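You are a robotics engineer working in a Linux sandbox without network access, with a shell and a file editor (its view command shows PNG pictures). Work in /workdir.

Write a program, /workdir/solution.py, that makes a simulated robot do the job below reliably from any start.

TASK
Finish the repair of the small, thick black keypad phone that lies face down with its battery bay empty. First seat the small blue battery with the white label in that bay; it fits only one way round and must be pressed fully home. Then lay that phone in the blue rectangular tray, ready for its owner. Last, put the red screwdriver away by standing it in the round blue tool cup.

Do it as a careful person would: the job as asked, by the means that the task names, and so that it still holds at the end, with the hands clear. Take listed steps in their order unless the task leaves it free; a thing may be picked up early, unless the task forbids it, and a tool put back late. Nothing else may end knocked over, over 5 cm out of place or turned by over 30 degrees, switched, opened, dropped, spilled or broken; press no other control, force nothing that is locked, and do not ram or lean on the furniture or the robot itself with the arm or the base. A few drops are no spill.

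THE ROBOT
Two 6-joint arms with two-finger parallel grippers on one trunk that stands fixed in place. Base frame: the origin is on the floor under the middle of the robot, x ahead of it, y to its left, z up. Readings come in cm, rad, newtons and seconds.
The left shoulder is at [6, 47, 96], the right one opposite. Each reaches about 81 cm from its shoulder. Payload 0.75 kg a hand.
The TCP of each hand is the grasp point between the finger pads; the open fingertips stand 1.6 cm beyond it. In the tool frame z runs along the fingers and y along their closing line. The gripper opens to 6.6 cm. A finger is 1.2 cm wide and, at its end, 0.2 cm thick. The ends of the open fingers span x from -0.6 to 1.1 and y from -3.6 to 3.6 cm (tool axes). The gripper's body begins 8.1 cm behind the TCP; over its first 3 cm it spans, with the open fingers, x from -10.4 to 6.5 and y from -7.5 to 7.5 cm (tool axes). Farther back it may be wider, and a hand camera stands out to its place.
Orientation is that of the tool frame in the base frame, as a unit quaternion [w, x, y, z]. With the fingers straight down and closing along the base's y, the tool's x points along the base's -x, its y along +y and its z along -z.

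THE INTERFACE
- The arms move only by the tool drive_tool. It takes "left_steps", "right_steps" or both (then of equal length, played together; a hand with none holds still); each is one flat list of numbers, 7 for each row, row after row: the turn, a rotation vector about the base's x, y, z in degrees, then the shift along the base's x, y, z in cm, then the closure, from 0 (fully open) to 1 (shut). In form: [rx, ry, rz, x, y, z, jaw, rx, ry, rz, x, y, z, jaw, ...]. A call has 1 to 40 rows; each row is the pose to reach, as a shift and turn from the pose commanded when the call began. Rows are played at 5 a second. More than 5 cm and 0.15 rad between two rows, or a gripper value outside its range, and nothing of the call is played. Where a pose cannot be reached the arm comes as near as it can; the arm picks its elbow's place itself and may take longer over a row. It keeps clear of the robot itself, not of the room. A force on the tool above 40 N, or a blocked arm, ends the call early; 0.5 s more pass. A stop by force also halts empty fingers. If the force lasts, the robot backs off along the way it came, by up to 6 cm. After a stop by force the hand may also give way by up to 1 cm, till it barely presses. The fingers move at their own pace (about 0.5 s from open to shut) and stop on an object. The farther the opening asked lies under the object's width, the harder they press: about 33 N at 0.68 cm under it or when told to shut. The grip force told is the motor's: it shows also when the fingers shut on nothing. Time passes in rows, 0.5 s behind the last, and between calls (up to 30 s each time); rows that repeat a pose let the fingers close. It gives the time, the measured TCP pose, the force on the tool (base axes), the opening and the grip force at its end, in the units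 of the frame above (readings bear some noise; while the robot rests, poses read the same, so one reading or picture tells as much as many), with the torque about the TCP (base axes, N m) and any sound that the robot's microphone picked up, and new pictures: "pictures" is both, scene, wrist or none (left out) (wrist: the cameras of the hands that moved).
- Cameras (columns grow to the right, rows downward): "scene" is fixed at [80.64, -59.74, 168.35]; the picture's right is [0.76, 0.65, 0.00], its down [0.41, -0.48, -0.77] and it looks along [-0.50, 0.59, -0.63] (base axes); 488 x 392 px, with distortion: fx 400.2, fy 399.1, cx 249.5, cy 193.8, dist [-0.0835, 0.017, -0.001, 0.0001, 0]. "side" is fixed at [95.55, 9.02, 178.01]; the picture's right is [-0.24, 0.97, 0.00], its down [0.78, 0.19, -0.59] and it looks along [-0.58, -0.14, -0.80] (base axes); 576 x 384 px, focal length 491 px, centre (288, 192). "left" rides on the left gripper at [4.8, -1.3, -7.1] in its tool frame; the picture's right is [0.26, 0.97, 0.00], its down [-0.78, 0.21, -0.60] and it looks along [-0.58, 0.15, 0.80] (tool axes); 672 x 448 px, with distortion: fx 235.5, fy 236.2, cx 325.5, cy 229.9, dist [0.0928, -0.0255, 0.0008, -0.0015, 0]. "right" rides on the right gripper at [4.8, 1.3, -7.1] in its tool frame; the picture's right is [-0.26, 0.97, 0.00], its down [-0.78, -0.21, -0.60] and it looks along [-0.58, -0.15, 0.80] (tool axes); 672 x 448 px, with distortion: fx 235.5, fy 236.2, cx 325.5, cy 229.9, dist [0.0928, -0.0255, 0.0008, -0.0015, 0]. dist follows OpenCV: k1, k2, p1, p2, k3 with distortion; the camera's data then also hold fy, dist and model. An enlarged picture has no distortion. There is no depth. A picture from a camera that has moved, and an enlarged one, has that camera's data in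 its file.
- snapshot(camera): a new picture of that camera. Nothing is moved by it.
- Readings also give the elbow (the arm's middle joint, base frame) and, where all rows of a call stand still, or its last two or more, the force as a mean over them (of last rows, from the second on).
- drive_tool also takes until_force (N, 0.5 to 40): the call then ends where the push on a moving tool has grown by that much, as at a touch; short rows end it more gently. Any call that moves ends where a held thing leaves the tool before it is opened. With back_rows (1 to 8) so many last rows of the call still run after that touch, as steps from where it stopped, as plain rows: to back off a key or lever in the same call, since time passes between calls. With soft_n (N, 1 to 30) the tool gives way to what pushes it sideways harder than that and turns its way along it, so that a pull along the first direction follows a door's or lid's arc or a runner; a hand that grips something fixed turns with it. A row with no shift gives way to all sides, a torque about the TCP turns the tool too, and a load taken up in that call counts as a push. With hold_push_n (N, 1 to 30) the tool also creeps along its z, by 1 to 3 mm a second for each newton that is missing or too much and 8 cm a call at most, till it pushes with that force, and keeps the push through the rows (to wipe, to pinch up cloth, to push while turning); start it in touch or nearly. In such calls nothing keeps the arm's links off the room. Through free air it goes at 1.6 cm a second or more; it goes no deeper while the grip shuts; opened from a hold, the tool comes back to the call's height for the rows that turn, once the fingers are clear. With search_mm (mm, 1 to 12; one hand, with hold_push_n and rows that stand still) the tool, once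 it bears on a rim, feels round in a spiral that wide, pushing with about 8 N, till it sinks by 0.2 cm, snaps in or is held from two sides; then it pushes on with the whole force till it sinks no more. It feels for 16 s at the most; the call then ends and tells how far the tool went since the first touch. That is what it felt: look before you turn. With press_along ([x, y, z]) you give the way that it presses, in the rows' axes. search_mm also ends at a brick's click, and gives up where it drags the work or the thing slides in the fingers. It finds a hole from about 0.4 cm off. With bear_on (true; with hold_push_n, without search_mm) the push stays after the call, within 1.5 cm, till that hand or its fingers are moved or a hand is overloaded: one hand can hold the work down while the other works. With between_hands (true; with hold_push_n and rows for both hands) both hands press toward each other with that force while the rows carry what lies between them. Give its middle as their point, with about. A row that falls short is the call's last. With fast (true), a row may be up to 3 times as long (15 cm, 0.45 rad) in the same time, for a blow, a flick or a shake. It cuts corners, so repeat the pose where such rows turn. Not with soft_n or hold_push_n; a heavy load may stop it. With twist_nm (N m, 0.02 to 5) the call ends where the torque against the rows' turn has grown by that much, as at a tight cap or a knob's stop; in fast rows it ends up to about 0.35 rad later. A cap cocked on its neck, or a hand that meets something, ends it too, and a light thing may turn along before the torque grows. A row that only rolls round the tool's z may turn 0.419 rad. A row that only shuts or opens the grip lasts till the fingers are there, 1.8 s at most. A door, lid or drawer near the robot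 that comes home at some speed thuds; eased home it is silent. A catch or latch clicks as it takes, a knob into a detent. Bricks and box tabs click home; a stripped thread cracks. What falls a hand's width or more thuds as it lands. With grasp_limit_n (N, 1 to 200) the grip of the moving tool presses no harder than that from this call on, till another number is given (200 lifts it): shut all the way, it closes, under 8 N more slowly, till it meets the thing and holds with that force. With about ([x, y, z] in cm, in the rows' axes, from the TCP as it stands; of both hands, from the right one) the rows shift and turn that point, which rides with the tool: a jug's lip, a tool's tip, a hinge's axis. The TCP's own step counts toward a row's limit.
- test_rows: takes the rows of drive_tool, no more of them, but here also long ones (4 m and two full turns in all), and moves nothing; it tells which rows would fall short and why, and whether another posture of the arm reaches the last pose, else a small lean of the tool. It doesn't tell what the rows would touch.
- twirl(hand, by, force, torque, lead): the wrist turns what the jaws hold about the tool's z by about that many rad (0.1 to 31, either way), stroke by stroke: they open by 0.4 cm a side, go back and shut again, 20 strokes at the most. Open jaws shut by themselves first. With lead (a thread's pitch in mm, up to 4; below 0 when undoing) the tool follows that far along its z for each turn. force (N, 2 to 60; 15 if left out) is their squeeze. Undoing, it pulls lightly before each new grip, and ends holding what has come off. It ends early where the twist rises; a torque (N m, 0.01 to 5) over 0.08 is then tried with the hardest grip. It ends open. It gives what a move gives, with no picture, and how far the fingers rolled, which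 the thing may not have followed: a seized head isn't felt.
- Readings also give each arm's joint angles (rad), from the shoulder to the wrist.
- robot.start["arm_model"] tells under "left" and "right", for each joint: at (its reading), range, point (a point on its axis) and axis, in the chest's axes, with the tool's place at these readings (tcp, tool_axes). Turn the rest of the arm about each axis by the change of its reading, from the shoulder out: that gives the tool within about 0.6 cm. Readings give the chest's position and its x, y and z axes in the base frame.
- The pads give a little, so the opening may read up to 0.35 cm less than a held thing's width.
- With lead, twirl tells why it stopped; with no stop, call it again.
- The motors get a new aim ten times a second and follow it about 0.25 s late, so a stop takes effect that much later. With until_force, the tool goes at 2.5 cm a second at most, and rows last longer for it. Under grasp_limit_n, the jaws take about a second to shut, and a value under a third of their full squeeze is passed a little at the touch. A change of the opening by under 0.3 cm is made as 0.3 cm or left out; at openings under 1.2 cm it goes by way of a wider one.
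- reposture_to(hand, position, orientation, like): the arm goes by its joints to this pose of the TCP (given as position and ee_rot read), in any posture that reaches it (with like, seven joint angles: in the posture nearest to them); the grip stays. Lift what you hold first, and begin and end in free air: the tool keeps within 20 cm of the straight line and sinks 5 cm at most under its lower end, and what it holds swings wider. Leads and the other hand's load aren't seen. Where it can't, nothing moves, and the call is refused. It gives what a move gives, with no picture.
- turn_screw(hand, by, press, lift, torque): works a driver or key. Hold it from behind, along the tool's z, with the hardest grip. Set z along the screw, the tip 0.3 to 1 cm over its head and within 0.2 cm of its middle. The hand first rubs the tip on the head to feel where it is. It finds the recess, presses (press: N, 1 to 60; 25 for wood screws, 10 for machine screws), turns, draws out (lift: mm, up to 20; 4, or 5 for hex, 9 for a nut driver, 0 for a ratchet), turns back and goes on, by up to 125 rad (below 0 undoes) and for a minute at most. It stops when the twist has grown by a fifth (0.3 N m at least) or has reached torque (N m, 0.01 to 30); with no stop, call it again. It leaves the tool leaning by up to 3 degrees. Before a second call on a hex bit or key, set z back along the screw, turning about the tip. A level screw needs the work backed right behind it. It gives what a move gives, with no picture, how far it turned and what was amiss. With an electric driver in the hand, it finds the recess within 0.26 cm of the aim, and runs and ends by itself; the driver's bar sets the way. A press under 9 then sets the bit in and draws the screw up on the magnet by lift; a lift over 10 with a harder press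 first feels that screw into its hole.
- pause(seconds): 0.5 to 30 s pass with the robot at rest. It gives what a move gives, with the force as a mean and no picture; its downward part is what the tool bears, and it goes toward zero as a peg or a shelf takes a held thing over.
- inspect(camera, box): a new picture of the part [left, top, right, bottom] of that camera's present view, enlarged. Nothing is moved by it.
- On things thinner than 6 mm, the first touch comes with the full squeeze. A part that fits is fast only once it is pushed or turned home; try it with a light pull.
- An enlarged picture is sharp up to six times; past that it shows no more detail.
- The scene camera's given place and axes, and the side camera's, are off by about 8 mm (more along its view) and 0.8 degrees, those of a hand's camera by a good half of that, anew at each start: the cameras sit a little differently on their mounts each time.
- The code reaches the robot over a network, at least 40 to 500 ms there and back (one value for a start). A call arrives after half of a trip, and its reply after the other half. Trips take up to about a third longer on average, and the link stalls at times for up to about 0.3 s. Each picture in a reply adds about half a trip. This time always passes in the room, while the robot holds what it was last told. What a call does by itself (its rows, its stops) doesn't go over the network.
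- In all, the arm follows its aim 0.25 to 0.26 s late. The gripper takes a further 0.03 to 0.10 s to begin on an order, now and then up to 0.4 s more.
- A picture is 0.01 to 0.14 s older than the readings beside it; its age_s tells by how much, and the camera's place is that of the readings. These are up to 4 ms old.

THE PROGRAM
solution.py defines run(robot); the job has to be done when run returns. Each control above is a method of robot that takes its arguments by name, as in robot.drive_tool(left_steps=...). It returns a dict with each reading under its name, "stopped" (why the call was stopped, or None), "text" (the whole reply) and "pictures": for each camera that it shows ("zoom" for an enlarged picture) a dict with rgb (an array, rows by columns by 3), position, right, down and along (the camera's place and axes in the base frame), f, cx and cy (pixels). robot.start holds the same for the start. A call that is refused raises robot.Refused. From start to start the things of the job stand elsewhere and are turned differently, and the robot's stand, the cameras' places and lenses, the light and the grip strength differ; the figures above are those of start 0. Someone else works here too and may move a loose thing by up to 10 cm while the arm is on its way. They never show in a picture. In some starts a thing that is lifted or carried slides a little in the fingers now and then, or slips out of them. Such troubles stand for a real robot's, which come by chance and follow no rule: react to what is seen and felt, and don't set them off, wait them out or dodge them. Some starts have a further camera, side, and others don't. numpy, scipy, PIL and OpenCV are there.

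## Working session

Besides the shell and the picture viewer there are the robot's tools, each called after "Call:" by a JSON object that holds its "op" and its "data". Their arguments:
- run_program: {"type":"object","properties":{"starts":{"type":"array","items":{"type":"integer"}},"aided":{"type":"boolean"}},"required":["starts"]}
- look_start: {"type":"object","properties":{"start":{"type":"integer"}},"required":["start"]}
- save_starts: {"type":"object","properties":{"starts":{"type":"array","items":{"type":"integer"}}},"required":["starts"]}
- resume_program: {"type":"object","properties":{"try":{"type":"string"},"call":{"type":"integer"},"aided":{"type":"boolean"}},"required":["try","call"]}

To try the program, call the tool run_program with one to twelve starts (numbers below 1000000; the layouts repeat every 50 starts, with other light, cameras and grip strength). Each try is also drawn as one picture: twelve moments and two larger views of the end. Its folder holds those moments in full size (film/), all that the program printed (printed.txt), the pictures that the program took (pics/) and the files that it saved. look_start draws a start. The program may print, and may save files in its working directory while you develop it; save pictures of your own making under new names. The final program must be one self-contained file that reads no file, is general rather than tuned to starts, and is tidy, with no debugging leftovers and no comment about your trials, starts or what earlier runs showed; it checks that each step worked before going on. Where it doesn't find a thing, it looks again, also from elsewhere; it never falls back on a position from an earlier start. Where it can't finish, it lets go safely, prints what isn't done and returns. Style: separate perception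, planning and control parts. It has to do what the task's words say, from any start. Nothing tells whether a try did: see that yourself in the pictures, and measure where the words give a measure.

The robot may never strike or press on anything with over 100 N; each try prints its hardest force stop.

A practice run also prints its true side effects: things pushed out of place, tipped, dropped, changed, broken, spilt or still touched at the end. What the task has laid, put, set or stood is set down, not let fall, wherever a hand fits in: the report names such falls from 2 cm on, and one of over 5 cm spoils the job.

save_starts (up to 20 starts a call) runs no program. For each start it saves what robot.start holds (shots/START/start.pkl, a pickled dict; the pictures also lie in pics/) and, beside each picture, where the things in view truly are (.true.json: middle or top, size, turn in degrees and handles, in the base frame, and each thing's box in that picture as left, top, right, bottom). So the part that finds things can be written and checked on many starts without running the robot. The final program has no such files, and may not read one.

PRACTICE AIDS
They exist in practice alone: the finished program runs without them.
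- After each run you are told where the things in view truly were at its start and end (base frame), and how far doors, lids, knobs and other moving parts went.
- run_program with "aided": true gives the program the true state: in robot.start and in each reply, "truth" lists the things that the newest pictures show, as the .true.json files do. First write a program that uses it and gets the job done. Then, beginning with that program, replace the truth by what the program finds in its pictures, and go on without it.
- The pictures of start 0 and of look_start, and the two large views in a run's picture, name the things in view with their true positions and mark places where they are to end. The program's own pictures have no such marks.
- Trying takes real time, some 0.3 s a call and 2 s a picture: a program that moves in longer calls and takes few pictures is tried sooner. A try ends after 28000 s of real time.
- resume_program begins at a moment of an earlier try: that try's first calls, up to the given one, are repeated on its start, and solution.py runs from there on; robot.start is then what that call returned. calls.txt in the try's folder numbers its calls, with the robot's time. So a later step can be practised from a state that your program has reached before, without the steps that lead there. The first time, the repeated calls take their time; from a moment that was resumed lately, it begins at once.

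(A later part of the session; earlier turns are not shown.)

Call:
{"op": "run_program", "data": {"starts": [682,683,684,685,686,687,688,689], "aided": true}}

```text
start 682: the program ran to its end; ended at 473 s after 247 calls; force stops 0; side effects: none; picture: runs/062_start682/film.png
truly, at the start (base frame, cm): keypad phone middle [43.0, -4.7, 90.7], turned -41.0 degrees; blue parts tray middle [48.6, 15.5, 91.7], turned -9.0 degrees; red screwdriver middle [39.6, 15.5, 90.5], turned -10.0 degrees; blue tool cup middle [60.3, 11.3, 94.3], turned 100.0 degrees; swivel cap middle [38.6, 9.8, 90.6], turned to -0.0 degrees (shut 0.0, open 360.0); blue battery middle [49.0, -18.0, 90.3], turned -90.0 degrees
truly, at the end (base frame, cm): keypad phone middle [48.6, 15.5, 91.1], turned 171.0 degrees; blue parts tray middle [48.6, 15.5, 91.7], turned -9.0 degrees; red screwdriver middle [39.6, 15.5, 90.5], turned -10.0 degrees; blue tool cup middle [60.3, 11.3, 94.3], turned 100.0 degrees; swivel cap middle [38.6, 9.8, 90.6], turned to -0.0 degrees (shut 0.0, open 360.0); silver middle frame middle [59.6, 31.2, 90.3], turned -2.0 degrees
truly, parts that move: swivel cap turns from 0 (shut) to 360 (open) degrees: -0 at the start, -0 to -0 on the way, -0 at the end; swivel cap turns from 0 (shut) to 360 (open) degrees: -0 at the start, -0 to -0 on the way, -0 at the end; swivel cap turns from 0 (shut) to 360 (open) degrees: 0 at the start, 0 to 0 on the way, 0 at the end; tweezers leg turns from 0 (shut) to 3 (open) degrees: 3 at the start, 3 to 3 on the way, 3 at the end; power button slides from 0 (shut) to 1 (open) mm: -0 at the start, -0 to -0 on the way, -0 at the end; left board screw turns from 0 (shut) to 1080 (open) degrees: 0 at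 the start, 0 to 0 on the way, 0 at the end; right board screw turns from 0 (shut) to 1080 (open) degrees: 0 at the start, 0 to 0 on the way, 0 at the end; remover switch slides from 0 (shut) to 6 (open) mm: -0 at the start, -0 to -0 on the way, -0 at the end
Done: the battery is home, the phone lies in the tray and the screwdriver stands in the cup.

start 683: the program ran to its end; ended at 459 s after 245 calls; force stops 0; side effects: none; picture: runs/062_start683/film.png
truly, at the start (base frame, cm): keypad phone middle [34.9, -9.6, 90.7], turned -74.0 degrees; blue parts tray middle [32.4, 18.9, 91.7], turned -109.0 degrees; red screwdriver middle [38.8, -0.5, 90.5], turned 73.0 degrees; blue tool cup middle [54.1, 12.7, 94.3], turned -2.0 degrees; swivel cap middle [44.3, -2.2, 90.6], turned to -0.0 degrees (shut 0.0, open 360.0); blue battery middle [44.0, -23.0, 90.3], turned -90.0 degrees; silver middle frame middle [54.6, 26.2, 90.3], turned -2.0 degrees; phone battery middle [59.2, -12.1, 90.7], turned -36.0 degrees; opened phone middle [59.9, -11.1, 90.8], turned -36.0 degrees; red work mat top [61.3, -22.3, 90.3], turned -90.0 degrees
truly, at the end (base frame, cm): keypad phone middle [33.0, 18.8, 91.1], turned 71.0 degrees; blue parts tray middle [32.6, 18.7, 91.7], turned -109.0 degrees; red screwdriver middle [38.8, -0.5, 90.5], turned 73.0 degrees; blue tool cup middle [54.1, 12.7, 94.3], turned -2.0 degrees; silver middle frame middle [54.6, 26.2, 90.3], turned -2.0 degrees; old screen middle [61.0, -41.5, 90.1], turned -91.0 degrees; plum 6.5 inch screen guard middle [60.0, -31.4, 90.0], turned -77.0 degrees; white glue tube middle [62.0, -41.2, 91.4], turned -78.0 degrees
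truly, parts that move: swivel cap turns from 0 (shut) to 360 (open) degrees: -0 at the start, -0 to -0 on the way, -0 at the end; swivel cap turns from 0 (shut) to 360 (open) degrees: -0 at the start, -0 to -0 on the way, -0 at the end; swivel cap turns from 0 (shut) to 360 (open) degrees: 0 at the start, 0 to 0 on the way, 0 at the end; tweezers leg turns from 0 (shut) to 3 (open) degrees: 3 at the start, 3 to 3 on the way, 3 at the end; power button slides from 0 (shut) to 1 (open) mm: -0 at the start, -0 to -0 on the way, -0 at the end; left board screw turns from 0 (shut) to 1080 (open) degrees: 0 at the start, 0 to 0 on the way, 0 at the end; right board screw turns from 0 (shut) to 1080 (open) degrees: 0 at the start, 0 to 0 on the way, 0 at the end; torch box lid turns from 0 (shut) to 105 (open) degrees: -0 at the start, -0 to -0 on the way, -0 at the end
Done: the battery is home, the phone lies in the tray and the screwdriver stands in the cup.

start 684: the program ran to its end; ended at 516 s after 261 calls; force stops 0; side effects: none; picture: runs/062_start684/film.png
truly, at the start (base frame, cm): keypad phone middle [39.7, 2.1, 90.7], turned -54.0 degrees; blue parts tray middle [31.1, 21.5, 91.7], turned 175.0 degrees; red screwdriver middle [41.1, 18.7, 90.5], turned 30.0 degrees; blue tool cup middle [61.1, 12.5, 94.3], turned -90.0 degrees; swivel cap middle [44.0, 13.7, 90.6], turned to -0.0 degrees (shut 0.0, open 360.0); silver middle frame middle [54.6, 36.2, 90.3], turned -2.0 degrees; torch box lid middle [67.6, -41.6, 95.3], turned to -0.0 degrees (shut 0.0, open 105.0); old screen middle [61.1, -31.5, 90.1], turned -91.0 degrees; white glue tube middle [62.0, -31.1, 91.4], turned -78.0 degrees; head torch middle [67.5, -41.8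, 92.3], turned -84.0 degrees; blue battery middle [44.0, -13.0, 90.3], turned -90.0 degrees
truly, at the end (base frame, cm): keypad phone middle [31.1, 21.5, 91.1], turned -5.0 degrees; blue parts tray middle [31.1, 21.5, 91.7], turned 175.0 degrees; red screwdriver middle [41.1, 18.7, 90.5], turned 30.0 degrees; blue tool cup middle [61.1, 12.5, 94.3], turned -90.0 degrees; power button middle [33.4, 18.3, 91.1], slid to -0.0 (shut 0.0, open 0.1); silver middle frame middle [54.6, 36.2, 90.3], turned -2.0 degrees; swivel cap middle [44.0, 13.7, 90.6], turned to -0.0 degrees (shut 0.0, open 360.0); old screen middle [61.1, -31.5, 90.1], turned -91.0 degrees; white glue tube middle [62.0, -31.1, 91.4], turned -78.0 degrees
truly, parts that move: swivel cap turns from 0 (shut) to 360 (open) degrees: -0 at the start, -0 to -0 on the way, -0 at the end; torch box lid turns from 0 (shut) to 105 (open) degrees: -0 at the start, -0 to -0 on the way, -0 at the end; swivel cap turns from 0 (shut) to 360 (open) degrees: -0 at the start, -0 to -0 on the way, -0 at the end; swivel cap turns from 0 (shut) to 360 (open) degrees: 0 at the start, 0 to 0 on the way, 0 at the end; tweezers leg turns from 0 (shut) to 3 (open) degrees: 3 at the start, 3 to 3 on the way, 3 at the end; power button slides from 0 (shut) to 1 (open) mm: -0 at the start, -0 to -0 on the way, -0 at the end; left board screw turns from 0 (shut) to 1080 (open) degrees: 0 at the start, 0 to 0 on the way, 0 at the end; right board screw turns from 0 (shut) to 1080 (open) degrees: 0 at the start, 0 to 0 on the way, 0 at the end
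Done: the battery is home, the phone lies in the tray and the screwdriver stands in the cup.

start 685: the program ran to its end; ended at 434 s after 242 calls; force stops 0; side effects: none; picture: runs/062_start685/film.png
truly, at the start (base frame, cm): keypad phone middle [37.9, -14.3, 90.7], turned -113.0 degrees; blue parts tray middle [41.8, 16.9, 91.7], turned 175.0 degrees; red screwdriver middle [49.1, -0.5, 90.5], turned -58.0 degrees; blue tool cup middle [59.2, 11.3, 94.3], turned 150.0 degrees; swivel cap middle [44.1, -3.5, 90.6], turned to -0.0 degrees (shut 0.0, open 360.0); blue battery middle [49.0, -23.0, 90.3], turned -90.0 degrees
truly, at the end (base frame, cm): keypad phone middle [41.6, 16.9, 91.1], turned 175.0 degrees; blue parts tray middle [41.8, 16.9, 91.7], turned 175.0 degrees; red screwdriver middle [49.1, -0.5, 90.5], turned -58.0 degrees; blue tool cup middle [59.2, 11.3, 94.3], turned 150.0 degrees; silver middle frame middle [59.6, 26.2, 90.3], turned -2.0 degrees
truly, parts that move: swivel cap turns from 0 (shut) to 360 (open) degrees: -0 at the start, -0 to -0 on the way, -0 at the end; power button slides from 0 (shut) to 1 (open) mm: -0 at the start, -0 to -0 on the way, -0 at the end; swivel cap turns from 0 (shut) to 360 (open) degrees: -0 at the start, -0 to -0 on the way, -0 at the end; swivel cap turns from 0 (shut) to 360 (open) degrees: 0 at the start, 0 to 0 on the way, 0 at the end; tweezers leg turns from 0 (shut) to 3 (open) degrees: 3 at the start, 3 to 3 on the way, 3 at the end; left board screw turns from 0 (shut) to 1080 (open) degrees: 0 at the start, 0 to 0 on the way, 0 at the end; right board screw turns from 0 (shut) to 1080 (open) degrees: 0 at the start, 0 to 0 on the way, 0 at the end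; SIM tray slides from 0 (shut) to 22 (open) mm: 0 at the start, 0 to 0 on the way, 0 at the end
Done: the battery is home, the phone lies in the tray and the screwdriver stands in the cup.

start 686: the program ran to its end; ended at 500 s after 272 calls; force stops 0; side effects: none; picture: runs/062_start686/film.png
truly, at the start (base frame, cm): keypad phone middle [45.5, -7.5, 90.7], turned 38.0 degrees; blue parts tray middle [48.8, 24.6, 91.7], turned -1.0 degrees; red screwdriver middle [37.5, 5.8, 90.5], turned -16.0 degrees; blue tool cup middle [66.1, 7.5, 94.3], turned -90.0 degrees; swivel cap middle [35.9, 0.3, 90.6], turned to -0.0 degrees (shut 0.0, open 360.0); blue battery middle [49.0, -18.0, 90.3], turned -90.0 degrees
truly, at the end (base frame, cm): keypad phone middle [48.9, 24.6, 91.1], turned -1.0 degrees; blue parts tray middle [48.8, 24.6, 91.7], turned -1.0 degrees; red screwdriver middle [37.5, 5.8, 90.5], turned -16.0 degrees; blue tool cup middle [66.1, 7.5, 94.3], turned -90.0 degrees; power button middle [51.4, 21.5, 91.1], slid to -0.0 (shut 0.0, open 0.1); silver middle frame middle [59.6, 31.2, 90.3], turned -2.0 degrees
truly, parts that move: swivel cap turns from 0 (shut) to 360 (open) degrees: -0 at the start, -0 to -0 on the way, 0 at the end; swivel cap turns from 0 (shut) to 360 (open) degrees: -0 at the start, -0 to -0 on the way, -0 at the end; swivel cap turns from 0 (shut) to 360 (open) degrees: 0 at the start, 0 to 0 on the way, 0 at the end; tweezers leg turns from 0 (shut) to 3 (open) degrees: 3 at the start, 3 to 3 on the way, 3 at the end; power button slides from 0 (shut) to 1 (open) mm: -0 at the start, -0 to -0 on the way, -0 at the end; left board screw turns from 0 (shut) to 1080 (open) degrees: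 0 at the start, 0 to 0 on the way, 0 at the end; right board screw turns from 0 (shut) to 1080 (open) degrees: 0 at the start, 0 to 0 on the way, 0 at the end; remover switch slides from 0 (shut) to 6 (open) mm: -0 at the start, -0 to -0 on the way, -0 at the end
Done: the battery is home, the phone lies in the tray and the screwdriver stands in the cup.

start 687: the program ran to its end; ended at 446 s after 244 calls; force stops 0; side effects: none; picture: runs/062_start687/film.png
truly, at the start (base frame, cm): keypad phone middle [36.0, -6.9, 90.7], turned -140.0 degrees; blue parts tray middle [43.4, 25.8, 91.7], turned 103.0 degrees; red screwdriver middle [55.7, 9.6, 90.5], turned 16.0 degrees; blue tool cup middle [66.1, 7.5, 94.3], turned -90.0 degrees; blue battery middle [49.0, -18.0, 90.3], turned -90.0 degrees; swivel cap middle [57.3, 4.1, 90.6], turned to -0.0 degrees (shut 0.0, open 360.0); silver middle frame middle [59.6, 31.2, 90.3], turned -2.0 degrees
truly, at the end (base frame, cm): keypad phone middle [43.4, 25.9, 91.1], turned 103.0 degrees; blue parts tray middle [43.4, 25.8, 91.7], turned 104.0 degrees; red screwdriver middle [55.7, 9.6, 90.5], turned 16.0 degrees; blue tool cup middle [66.1, 7.5, 94.3], turned -90.0 degrees; silver middle frame middle [59.6, 31.2, 90.3], turned -2.0 degrees
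truly, parts that move: swivel cap turns from 0 (shut) to 360 (open) degrees: -0 at the start, -0 to -0 on the way, -0 at the end; power button slides from 0 (shut) to 1 (open) mm: -0 at the start, -0 to -0 on the way, -0 at the end; swivel cap turns from 0 (shut) to 360 (open) degrees: -0 at the start, -0 to -0 on the way, -0 at the end; swivel cap turns from 0 (shut) to 360 (open) degrees: 0 at the start, 0 to 0 on the way, 0 at the end; tweezers leg turns from 0 (shut) to 3 (open) degrees: 3 at the start, 3 to 3 on the way, 3 at the end; right board screw turns from 0 (shut) to 1080 (open) degrees: 0 at the start, 0 to 0 on the way, 0 at the end; torch box lid turns from 0 (shut) to 105 (open) degrees: -0 at the start, -0 to -0 on the way, -0 at the end
Done: the battery is home, the phone lies in the tray and the screwdriver stands in the cup.

start 688: the program ran to its end; ended at 106 s after 68 calls; force stops 0; side effects: none; picture: runs/062_start688/film.png
truly, at the start (base frame, cm): keypad phone middle [35.4, 0.5, 90.7], turned 165.0 degrees; blue parts tray middle [34.3, 22.9, 91.7], turned -137.0 degrees; red screwdriver middle [44.9, 7.6, 90.5], turned -4.0 degrees; blue tool cup middle [61.1, 12.5, 94.3], turned -90.0 degrees; blue battery middle [44.0, -13.0, 90.3], turned -90.0 degrees; torch box lid middle [67.6, -41.6, 95.3], turned to -0.0 degrees (shut 0.0, open 105.0); old screen middle [61.1, -31.5, 90.1], turned -91.0 degrees; white glue tube middle [62.0, -31.1, 91.4], turned -78.0 degrees; head torch middle [67.5, -41.8, 92.3], turned -84.0 degrees
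truly, at the end (base frame, cm): keypad phone middle [35.3, 0.5, 90.7], turned 165.0 degrees; blue parts tray middle [34.3, 22.9, 91.7], turned -137.0 degrees; red screwdriver middle [44.9, 7.6, 90.5], turned -4.0 degrees; blue tool cup middle [61.1, 12.5, 94.3], turned -90.0 degrees; silver middle frame middle [54.6, 36.2, 90.3], turned -2.0 degrees; old screen middle [61.1, -31.5, 90.1], turned -91.0 degrees; white glue tube middle [62.0, -31.1, 91.4], turned -78.0 degrees
truly, parts that move: torch box lid turns from 0 (shut) to 105 (open) degrees: -0 at the start, -0 to -0 on the way, -0 at the end; swivel cap turns from 0 (shut) to 360 (open) degrees: -0 at the start, -0 to -0 on the way, -0 at the end; tweezers leg turns from 0 (shut) to 3 (open) degrees: 3 at the start, 3 to 3 on the way, 3 at the end; power button slides from 0 (shut) to 1 (open) mm: -0 at the start, -0 to -0 on the way, -0 at the end
Done: the battery is home, the phone lies in the tray and the screwdriver stands in the cup.

start 689: the program ran to its end; ended at 524 s after 263 calls; force stops 0; side effects: none; picture: runs/062_start689/film.png
truly, at the start (base frame, cm): keypad phone middle [41.6, -3.8, 90.7], turned -17.0 degrees; blue parts tray middle [28.8, 10.9, 91.7], turned 165.0 degrees; red screwdriver middle [47.4, 11.0, 90.5], turned 176.0 degrees; blue tool cup middle [61.1, 7.5, 94.3], turned -90.0 degrees; blue battery middle [44.0, -18.0, 90.3], turned -90.0 degrees; swivel cap middle [47.8, 16.8, 90.6], turned to -0.0 degrees (shut 0.0, open 360.0); phone battery middle [59.2, -7.1, 90.7], turned -36.0 degrees; opened phone middle [59.9, -6.1, 90.8], turned -36.0 degrees; red work mat top [61.3, -17.3, 90.3], turned -90.0 degrees; silver middle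 frame middle [54.6, 31.2, 90.3], turned -2.0 degrees
truly, at the end (base frame, cm): keypad phone middle [28.9, 11.0, 91.1], turned 165.0 degrees; blue parts tray middle [28.8, 10.9, 91.7], turned 165.0 degrees; red screwdriver middle [47.4, 11.0, 90.5], turned 176.0 degrees; blue tool cup middle [61.1, 7.5, 94.3], turned -90.0 degrees; silver middle frame middle [54.6, 31.2, 90.3], turned -2.0 degrees; swivel cap middle [47.8, 16.8, 90.6], turned to -0.0 degrees (shut 0.0, open 360.0); old screen middle [61.1, -36.5, 90.1], turned -91.0 degrees; white glue tube middle [62.0, -36.1, 91.4], turned -78.0 degrees; plum 6.5 inch screen guard middle [60.0, -26.4, 90.0], turned -77.0 degrees
truly, parts that move: swivel cap turns from 0 (shut) to 360 (open) degrees: -0 at the start, -0 to -0 on the way, -0 at the end; swivel cap turns from 0 (shut) to 360 (open) degrees: -0 at the start, -0 to -0 on the way, -0 at the end; swivel cap turns from 0 (shut) to 360 (open) degrees: 0 at the start, 0 to 0 on the way, 0 at the end; tweezers leg turns from 0 (shut) to 3 (open) degrees: 3 at the start, 3 to 3 on the way, 3 at the end; power button slides from 0 (shut) to 1 (open) mm: -0 at the start, -0 to -0 on the way, -0 at the end; right board screw turns from 0 (shut) to 1080 (open) degrees: 0 at the start, 0 to 0 on the way, 0 at the end; left board screw turns from 0 (shut) to 1080 (open) degrees: 0 at the start, 0 to 0 on the way, 0 at the end; SIM tray slides from 0 (shut) to 22 (open) mm: 0 at the start, 0 to 0 on the way, 0 at the end
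Done: the battery is home, the phone lies in the tray and the screwdriver stands in the cup.
```

```bash
cd /workdir; for d in runs/062*; do echo == $d; grep -E '>>>|DRAG|STOPPED|TRAY |HEARD|Keypad' $d/log.txt | cut -c1-170 | head -34; done
```

```text
== runs/062_start682
 85  136.7 HEARD  snap
123  205.1 >>> setback: injected
178  342.1 >>> setback: cannot find the phone with its battery
182  347.7 v042_Keypad doubt 2.0 sup 1.00 seen 1.00 delta [ 0.01 -0.02 -0.01 -0.21  0.12 -0.17] TRUE err (0.6 0.5 179.9) foot 90.0
182  347.7 TRAY False [  0.53  24.74   0.     0.     0.   100.  ]
186  362.7 v043_Keypad doubt 2.1666776856353467 sup 1.00 seen 1.00 delta [ 0.02  0.1  -0.12  0.81  0.62  0.19] TRUE err (0.0 -0.2 -179.9) foot 90.0
193  368.1 v046_Keypad doubt 0.8 sup 1.00 seen 0.98 delta [ 0.01 -0.    0.    0.03  0.03 -0.07] TRUE err (-0.1 -0.3 179.8) foot 90.0
198  374.5 v047_Keypad doubt 0.3 sup 1.00 seen 0.94 delta [ 0.01 -0.    0.01  0.07 -0.09  0.01] TRUE err (-0.1 -0.3 179.9) foot 90.0
213  420.5 v050_Keypad doubt 2.3647561281770084 sup 1.00 seen 1.00 delta [ 0.17  0.23 -0.51  0.6  -1.07 -2.15] TRUE err (0.3 -0.1 177.7) foot 90.0
220  425.8 v053_Keypad doubt 0.8 sup 1.00 seen 1.00 delta [-0.03  0.    0.03  0.27 -0.22 -0.11] TRUE err (0.1 -0.2 177.6) foot 90.0
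226  433.6 v054_Keypad doubt 0.3 sup 1.00 seen 1.00 delta [-0.01 -0.01  0.    0.06 -0.13 -0.12] TRUE err (0.1 -0.2 177.5) foot 90.0
246  464.0 v061_Keypad doubt 2.674038136632887 sup 1.00 seen 1.00 delta [ 0.12 -0.06 -0.06 -0.6   0.02  0.21] TRUE err (0.1 -0.3 180.0) foot 90.4
246  464.0 TRAY True [  -0.02    0.03    0.37    0.17    1.12 -179.94]
246  464.0 >>> Done: the battery is home, the phone lies in the tray and the screwdriver stands in the cup.
== runs/062_start683
 84  132.4 HEARD  snap
122  205.0 >>> setback: injected
174  337.9 >>> setback: cannot find the phone with its battery
178  341.6 v042_Keypad doubt 2.0 sup 1.00 seen 1.00 delta [ 0.04 -0.   -0.04 -0.06  0.21  0.15] TRUE err (-0.4 0.3 179.4) foot 90.0
181  350.0 v043_Keypad doubt 2.0441480325382164 sup 1.00 seen 0.98 delta [-0.23 -0.18 -0.02  0.24  0.1  -0.57] TRUE err (0.2 0.1 178.8) foot 90.0
182  350.0 TRAY False [-21.77 -14.9    0.     0.     0.   150.39]
187  371.6 v045_Keypad doubt 2.1995906310311244 sup 1.00 seen 1.00 delta [ 0.57  0.   -0.49  0.44 -1.24  3.12] TRUE err (-0.3 -0.2 -177.5) foot 90.0
195  377.2 v049_Keypad doubt 0.8 sup 1.00 seen 1.00 delta [-0.02  0.02 -0.04 -0.01 -0.13  0.07] TRUE err (-0.3 -0.1 179.4) foot 90.0
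201  383.7 v051_Keypad doubt 0.3 sup 1.00 seen 1.00 delta [-0.05  0.   -0.    0.04 -0.01  0.22] TRUE err (-0.3 -0.0 179.6) foot 90.0
224  426.8 v058_Keypad doubt 2.184090480794183 sup 1.00 seen 1.00 delta [-0.51  0.64 -0.28 12.36  1.37  0.83] TRUE err (-0.5 -0.6 179.5) foot 90.4
224  426.8 TRAY False [   0.31   -1.24    1.95    0.14  -23.09 -178.04]
224  426.8 >>> setback: the phone does not lie in the tray
224  426.8 TRAY False [   0.31   -1.24    1.95    0.14  -23.09 -178.04]
228  430.7 v060_Keypad doubt 1.9321667053344633 sup 1.00 seen 1.00 delta [-0.01  0.01 -0.01  0.15  0.13 -0.01] TRUE err (-0.5 -0.6 179.5) foot 90.4
228  430.7 DRAG phone with its battery [-1.29  0.11 -0.  ] [  33.24   18.12   91.94   10.32  -14.03 -107.85] tilt 15
236  445.9 v061_Keypad doubt 2.0 sup 1.00 seen 1.00 delta [-0.   -0.   -0.01 -0.15  0.22  0.03] TRUE err (-0.7 -0.5 -179.8) foot 90.4
240  449.7 v063_Keypad doubt 2.4960154942575956 sup 1.00 seen 1.00 delta [ 0.01 -0.01 -0.03  0.03 -0.04  0.04] TRUE err (-0.7 -0.5 -179.7) foot 90.4
240  449.7 TRAY True [   0.21   -0.33    0.36   -0.06    0.47 -179.71]
244  453.3 v065_Keypad doubt 2.66110844845895 sup 1.00 seen 1.00 delta [-0.01 -0.01  0.   -0.15  0.02  0.01] TRUE err (-0.6 -0.5 -179.7) foot 90.4
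244  453.3 TRAY True [   0.22   -0.32    0.36   -0.02    0.71 -179.7 ]
244  453.3 >>> Done: the battery is home, the phone lies in the tray and the screwdriver stands in the cup.
== runs/062_start684
 57  103.5 STOPPED stopped in row 15 (right hand): the held thing left the tool; the commanded pose is now the measured one
 57  103.5 >>> setback: the battery slipped out of the fingers
101  165.7 HEARD  snap
135  236.8 >>> setback: injected
187  378.9 >>> setback: cannot find the phone with its battery
191  382.9 v047_Keypad doubt 2.0 sup 1.00 seen 1.00 delta [ 0.18 -0.15 -0.26 -0.54  0.08 -0.18] TRUE err (-0.4 -0.1 179.7) foot 90.0
191  382.9 TRAY False [ 11.08 -31.52   0.     0.     0.   -86.12]
194  393.0 v048_Keypad doubt 2.25151535317518 sup 1.00 seen 1.00 delta [ 0.05  0.09  0.25 -0.66  0.03 -0.36] TRUE err (0.1 -0.2 179.3) foot 90.0
201  399.5 v051_Keypad doubt 0.8 sup 1.00 seen 1.00 delta [ 0.01 -0.02 -0.    0.04 -0.14  0.11] TRUE err (0.2 -0.2 179.8) foot 90.0
207  408.0 v052_Keypad doubt 0.3 sup 1.00 seen 1.00 delta [-0.   -0.02  0.    0.07  0.11  0.13] TRUE err (0.2 -0.2 179.8) foot 90.0
223  452.0 v055_Keypad doubt 2.3716833821149015 sup 0.99 seen 1.00 delta [ 0.2  -0.51  0.06  1.33 -2.74 -1.58] TRUE err (-0.0 0.3 178.3) foot 90.0
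230  459.2 v058_Keypad doubt 0.8 sup 1.00 seen 1.00 delta [-0.    0.08  0.09  0.31  0.04  0.42] TRUE err (0.3 0.3 178.7) foot 90.0
237  469.1 v059_Keypad doubt 0.3 sup 1.00 seen 1.00 delta [-0.04  0.01 -0.   -0.02 -0.05  0.15] TRUE err (0.3 0.3 178.9) foot 90.0
260  509.2 v068_Keypad doubt 2.831445803526507 sup 0.97 seen 1.00 delta [ 0.14 -0.07 -0.08  0.51 -0.31 -0.36] TRUE err (-0.1 0.1 -179.6) foot 90.4
260  509.2 TRAY True [ -0.05   0.03   0.27   0.44   0.79 179.65]
260  509.2 >>> Done: the battery is home, the phone lies in the tray and the screwdriver stands in the cup.
== runs/062_start685
 82  127.2 HEARD  snap
116  186.2 >>> setback: injected
167  312.1 >>> setback: cannot find the phone with its battery
172  318.0 v041_Keypad doubt 2.0 sup 1.00 seen 1.00 delta [ 0.01 -0.02 -0.   -0.05  0.14 -0.01] TRUE err (0.1 1.0 179.8) foot 90.0
175  327.5 v042_Keypad doubt 2.0917492643448092 sup 1.00 seen 1.00 delta [ 1.31  0.01 -0.01  0.94 -0.33  0.35] TRUE err (0.1 -0.3 -179.8) foot 90.0
175  327.5 TRAY False [  5.14 -26.91   0.    -0.    -0.   -91.44]
178  332.0 v043_Keypad doubt 2.2421074868410744 sup 1.00 seen 1.00 delta [-0.04 -0.01  0.05 -0.09 -0.13  0.1 ] TRUE err (-0.0 -0.2 179.9) foot 90.0
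186  336.4 v046_Keypad doubt 0.8 sup 1.00 seen 1.00 delta [ 0.03 -0.02 -0.02  0.07 -0.06 -0.03] TRUE err (-0.0 -0.2 179.8) foot 90.0
189  339.4 v047_Keypad doubt 0.3 sup 1.00 seen 1.00 delta [-0.01  0.02  0.01  0.08  0.04 -0.04] TRUE err (-0.0 -0.2 179.8) foot 90.0
206  381.4 v050_Keypad doubt 2.2885216274646734 sup 1.00 seen 1.00 delta [-0.26 -0.57 -0.06 -1.9  -0.02  0.07] TRUE err (-0.2 -0.7 -179.9) foot 90.0
213  385.8 v053_Keypad doubt 0.8 sup 1.00 seen 1.00 delta [0.02 0.03 0.07 0.11 0.01 0.16] TRUE err (-0.2 -0.5 -179.7) foot 90.0
219  393.0 v054_Keypad doubt 0.3 sup 1.00 seen 1.00 delta [ 0.03 -0.01  0.01  0.08 -0.16  0.08] TRUE err (-0.2 -0.5 -179.6) foot 90.0
241  426.6 v061_Keypad doubt 2.555891398072263 sup 1.00 seen 1.00 delta [-0.07 -0.03  0.05 -0.39 -0.02 -0.11] TRUE err (-0.1 -0.5 -179.7) foot 90.4
241  426.6 TRAY True [-0.18  0.02  0.37 -0.39  0.01  0.07]
241  426.6 >>> Done: the battery is home, the phone lies in the tray and the screwdriver stands in the cup.
== runs/062_start686
103  162.7 HEARD  snap
138  227.3 >>> setback: injected
191  359.2 >>> setback: cannot find the phone with its battery
195  366.5 v045_Keypad doubt 2.0 sup 1.00 seen 1.00 delta [-0.    0.   -0.02  0.41 -0.19 -0.23] TRUE err (1.0 0.5 179.8) foot 90.0
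195  366.5 TRAY False [-11.21 -38.11   0.    -0.    -0.   -92.66]
199  380.5 v046_Keypad doubt 2.1530037462406644 sup 1.00 seen 1.00 delta [-0.43 -0.25 -0.43 -0.94  1.01 -1.51] TRUE err (-0.4 0.4 178.3) foot 90.0
206  385.4 v049_Keypad doubt 0.8 sup 1.00 seen 1.00 delta [-0.04  0.01  0.05  0.05  0.01 -0.26] TRUE err (-0.3 0.3 179.6) foot 90.0
212  392.8 v050_Keypad doubt 0.3 sup 1.00 seen 1.00 delta [-0.    0.01  0.03  0.08 -0.09 -0.14] TRUE err (-0.3 0.3 179.7) foot 90.0
228  432.4 v053_Keypad doubt 2.3084511618665817 sup 1.00 seen 1.00 delta [ 0.04  0.28  0.03 -0.08 -0.73 -0.58] TRUE err (-0.1 -0.1 179.2) foot 90.0
236  437.1 v056_Keypad doubt 0.8 sup 1.00 seen 0.95 delta [ 0.03 -0.01 -0.03  0.09 -0.08 -0.14] TRUE err (-0.0 -0.2 179.1) foot 90.0
246  450.6 v057_Keypad doubt 0.3 sup 1.00 seen 0.84 delta [ 0.01  0.05  0.02  0.3  -0.   -0.05] TRUE err (-0.1 -0.2 179.0) foot 90.0
271  492.5 v064_Keypad doubt 2.5115689325879917 sup 1.00 seen 1.00 delta [ 0.   -0.05 -0.1   0.13 -0.7   0.3 ] TRUE err (-0.1 -0.2 -179.3) foot 90.4
271  492.5 TRAY True [  -0.02   -0.01    0.3    -0.91   -0.32 -179.81]
271  492.5 >>> Done: the battery is home, the phone lies in the tray and the screwdriver stands in the cup.
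== runs/062_start687
 18   36.5 >>> setback: the phone has moved
 91  143.3 HEARD  snap
126  205.2 >>> setback: injected
176  326.9 >>> setback: cannot find the phone with its battery
179  330.7 v041_Keypad doubt 2.0 sup 1.00 seen 0.79 delta [-0.09  0.04 -0.1   0.39  0.16 -0.31] TRUE err (-0.5 -0.0 179.4) foot 90.0
179  330.7 TRAY False [-36.01   3.07   0.     0.     0.   163.93]
183  343.6 v042_Keypad doubt 2.134864128367376 sup 1.00 seen 1.00 delta [-0.02 -0.01  0.29  0.17 -0.09  0.01] TRUE err (0.2 0.1 179.4) foot 90.0
190  347.4 v045_Keypad doubt 0.8 sup 1.00 seen 0.97 delta [-0.08 -0.02  0.02  0.08 -0.1   0.11] TRUE err (0.1 0.2 179.5) foot 90.0
197  356.0 v046_Keypad doubt 0.3 sup 1.00 seen 0.92 delta [ 0.   -0.01  0.03  0.05 -0.14  0.1 ] TRUE err (0.1 0.2 179.6) foot 90.0
213  399.9 v049_Keypad doubt 2.2458216684257306 sup 1.00 seen 1.00 delta [ 0.18  0.14  0.07  0.46  0.16 -2.06] TRUE err (0.2 0.5 176.7) foot 90.0
220  403.9 v052_Keypad doubt 0.8 sup 1.00 seen 1.00 delta [-0.07 -0.05 -0.02  0.03 -0.19 -0.08] TRUE err (0.1 0.4 176.6) foot 90.0
224  408.3 v053_Keypad doubt 0.3 sup 1.00 seen 1.00 delta [ 0.   -0.05  0.02  0.09 -0.05 -0.05] TRUE err (0.1 0.3 176.6) foot 90.0
243  440.2 v060_Keypad doubt 2.4513569292309043 sup 1.00 seen 1.00 delta [-0.07  0.02 -0.05 -0.27  0.02 -0.18] TRUE err (-0.0 0.2 180.0) foot 90.4
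243  440.2 TRAY True [  0.05   0.04   0.36  -0.03  -0.61 179.57]
243  440.2 >>> Done: the battery is home, the phone lies in the tray and the screwdriver stands in the cup.
== runs/062_start688
 60   89.1 HEARD  snap
 67   97.4 >>> NO FLIP PLAN
 67   97.4 >>> Done: the battery is home, the phone lies in the tray and the screwdriver stands in the cup.
== runs/062_start689
 59  104.8 STOPPED stopped in row 11 (right hand): the held thing left the tool; the commanded pose is now the measured one
 59  104.8 >>> setback: the battery slipped out of the fingers
111  179.1 HEARD  snap
143  243.7 >>> setback: injected
197  387.8 >>> setback: cannot find the phone with its battery
201  395.0 v049_Keypad doubt 2.0 sup 1.00 seen 1.00 delta [ 0.56 -0.36 -0.48 -0.52 -0.23 -0.54] TRUE err (-0.8 0.1 -179.4) foot 90.0
201  395.0 TRAY False [-16.74  14.61   0.     0.     0.   110.36]
205  410.5 v050_Keypad doubt 2.287816339505503 sup 1.00 seen 1.00 delta [ 0.1   0.62  0.35  1.46 -0.22 -0.73] TRUE err (0.5 0.3 179.9) foot 90.0
212  416.3 v053_Keypad doubt 0.8 sup 1.00 seen 1.00 delta [-0.04 -0.02  0.04  0.12  0.11  0.2 ] TRUE err (0.3 0.4 -179.2) foot 90.0
215  419.9 v054_Keypad doubt 0.3 sup 1.00 seen 0.98 delta [ 0.   -0.01  0.02  0.01 -0.08  0.15] TRUE err (0.3 0.4 -179.3) foot 90.0
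231  467.8 v057_Keypad doubt 2.1795770042340625 sup 1.00 seen 1.00 delta [-0.01  0.69 -0.57  1.89  1.7  -2.83] TRUE err (-0.1 0.9 178.2) foot 90.0
238  473.7 v060_Keypad doubt 0.8 sup 1.00 seen 1.00 delta [-0.05 -0.02  0.07 -0.03  0.01 -0.06] TRUE err (0.0 0.6 178.1) foot 90.0
243  480.4 v061_Keypad doubt 0.3 sup 1.00 seen 1.00 delta [ 0.01  0.01 -0.    0.04 -0.02  0.02] TRUE err (0.1 0.7 178.1) foot 90.0
262  515.1 v068_Keypad doubt 2.4642167071364907 sup 1.00 seen 1.00 delta [ 0.03  0.05 -0.04 -0.19  0.33  0.1 ] TRUE err (0.1 0.8 -179.7) foot 90.4
262  515.1 TRAY True [  -0.01   -0.07    0.36    0.29    0.61 -179.91]
262  515.1 >>> Done: the battery is home, the phone lies in the tray and the screwdriver stands in the cup.
```

```bash
cd /workdir; cp -r src dev/bak/src_062; for d in runs/03[1-7]* runs/04[1-4]* runs/05[0-37-9]* runs/06*; do if [ -f $d/log.txt ]; then grep -h '>>> setback' $d/log.txt | sed 's/.*setback: //'; else grep -h 'setback' $d/printed.txt | sed 's/.*setback: //'; fi; done | cut -c1-70 | sort | uniq -c | sort -rn; ls -d runs/03[1-7]* runs/04[1-4]* runs/05[0-37-9]* runs/06* | wc -l
```

```text
     45 injected 1
     43 injected 2
     42 the phone with its battery slipped out of the fingers
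     40 the battery slipped out of the fingers
     31 the phone has moved
     24 injected
     21 the screwdriver slipped out of the fingers
     17 the screwdriver has moved
     14 the phone slipped out of the fingers
     11 the phone with its battery has shifted in the fingers
     11 cannot find the phone with its battery
      7 cannot find the battery
      6 the cup has moved
      6 no grip brings the battery there
      5 the tray has moved
      5 the phone with its battery is lost from sight
      5 the battery lies askew
      4 the phone with its battery cannot be seen from near
      3 the grip missed the battery
      3 the cup cannot be seen from near
      3 cannot find the screwdriver
      3 cannot find the phone and the battery
      3 cannot find the phone
      3 cannot find the cup
      2 the tray cannot be seen from near
      2 the screwdriver meets the cup's rim
      2 the screwdriver is not in the cup
      2 the screwdriver cannot be seen from near
      2 the screwdriver cannot be brought over the cup
      2 the right arm was stopped: stopped in row 5 (right hand): the force on
      2 the phone does not lie in the tray
      2 the battery is lost from sight
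      1 the right arm was stopped: stopped in row 4 (right hand): the force on
      1 the phone cannot be seen from near
      1 the battery cannot be seen from near
      1 the battery cannot be brought over the bay
      1 no hand gets there
      1 no grip turns the battery over
      1 no grip brings the phone with its battery there
203
```

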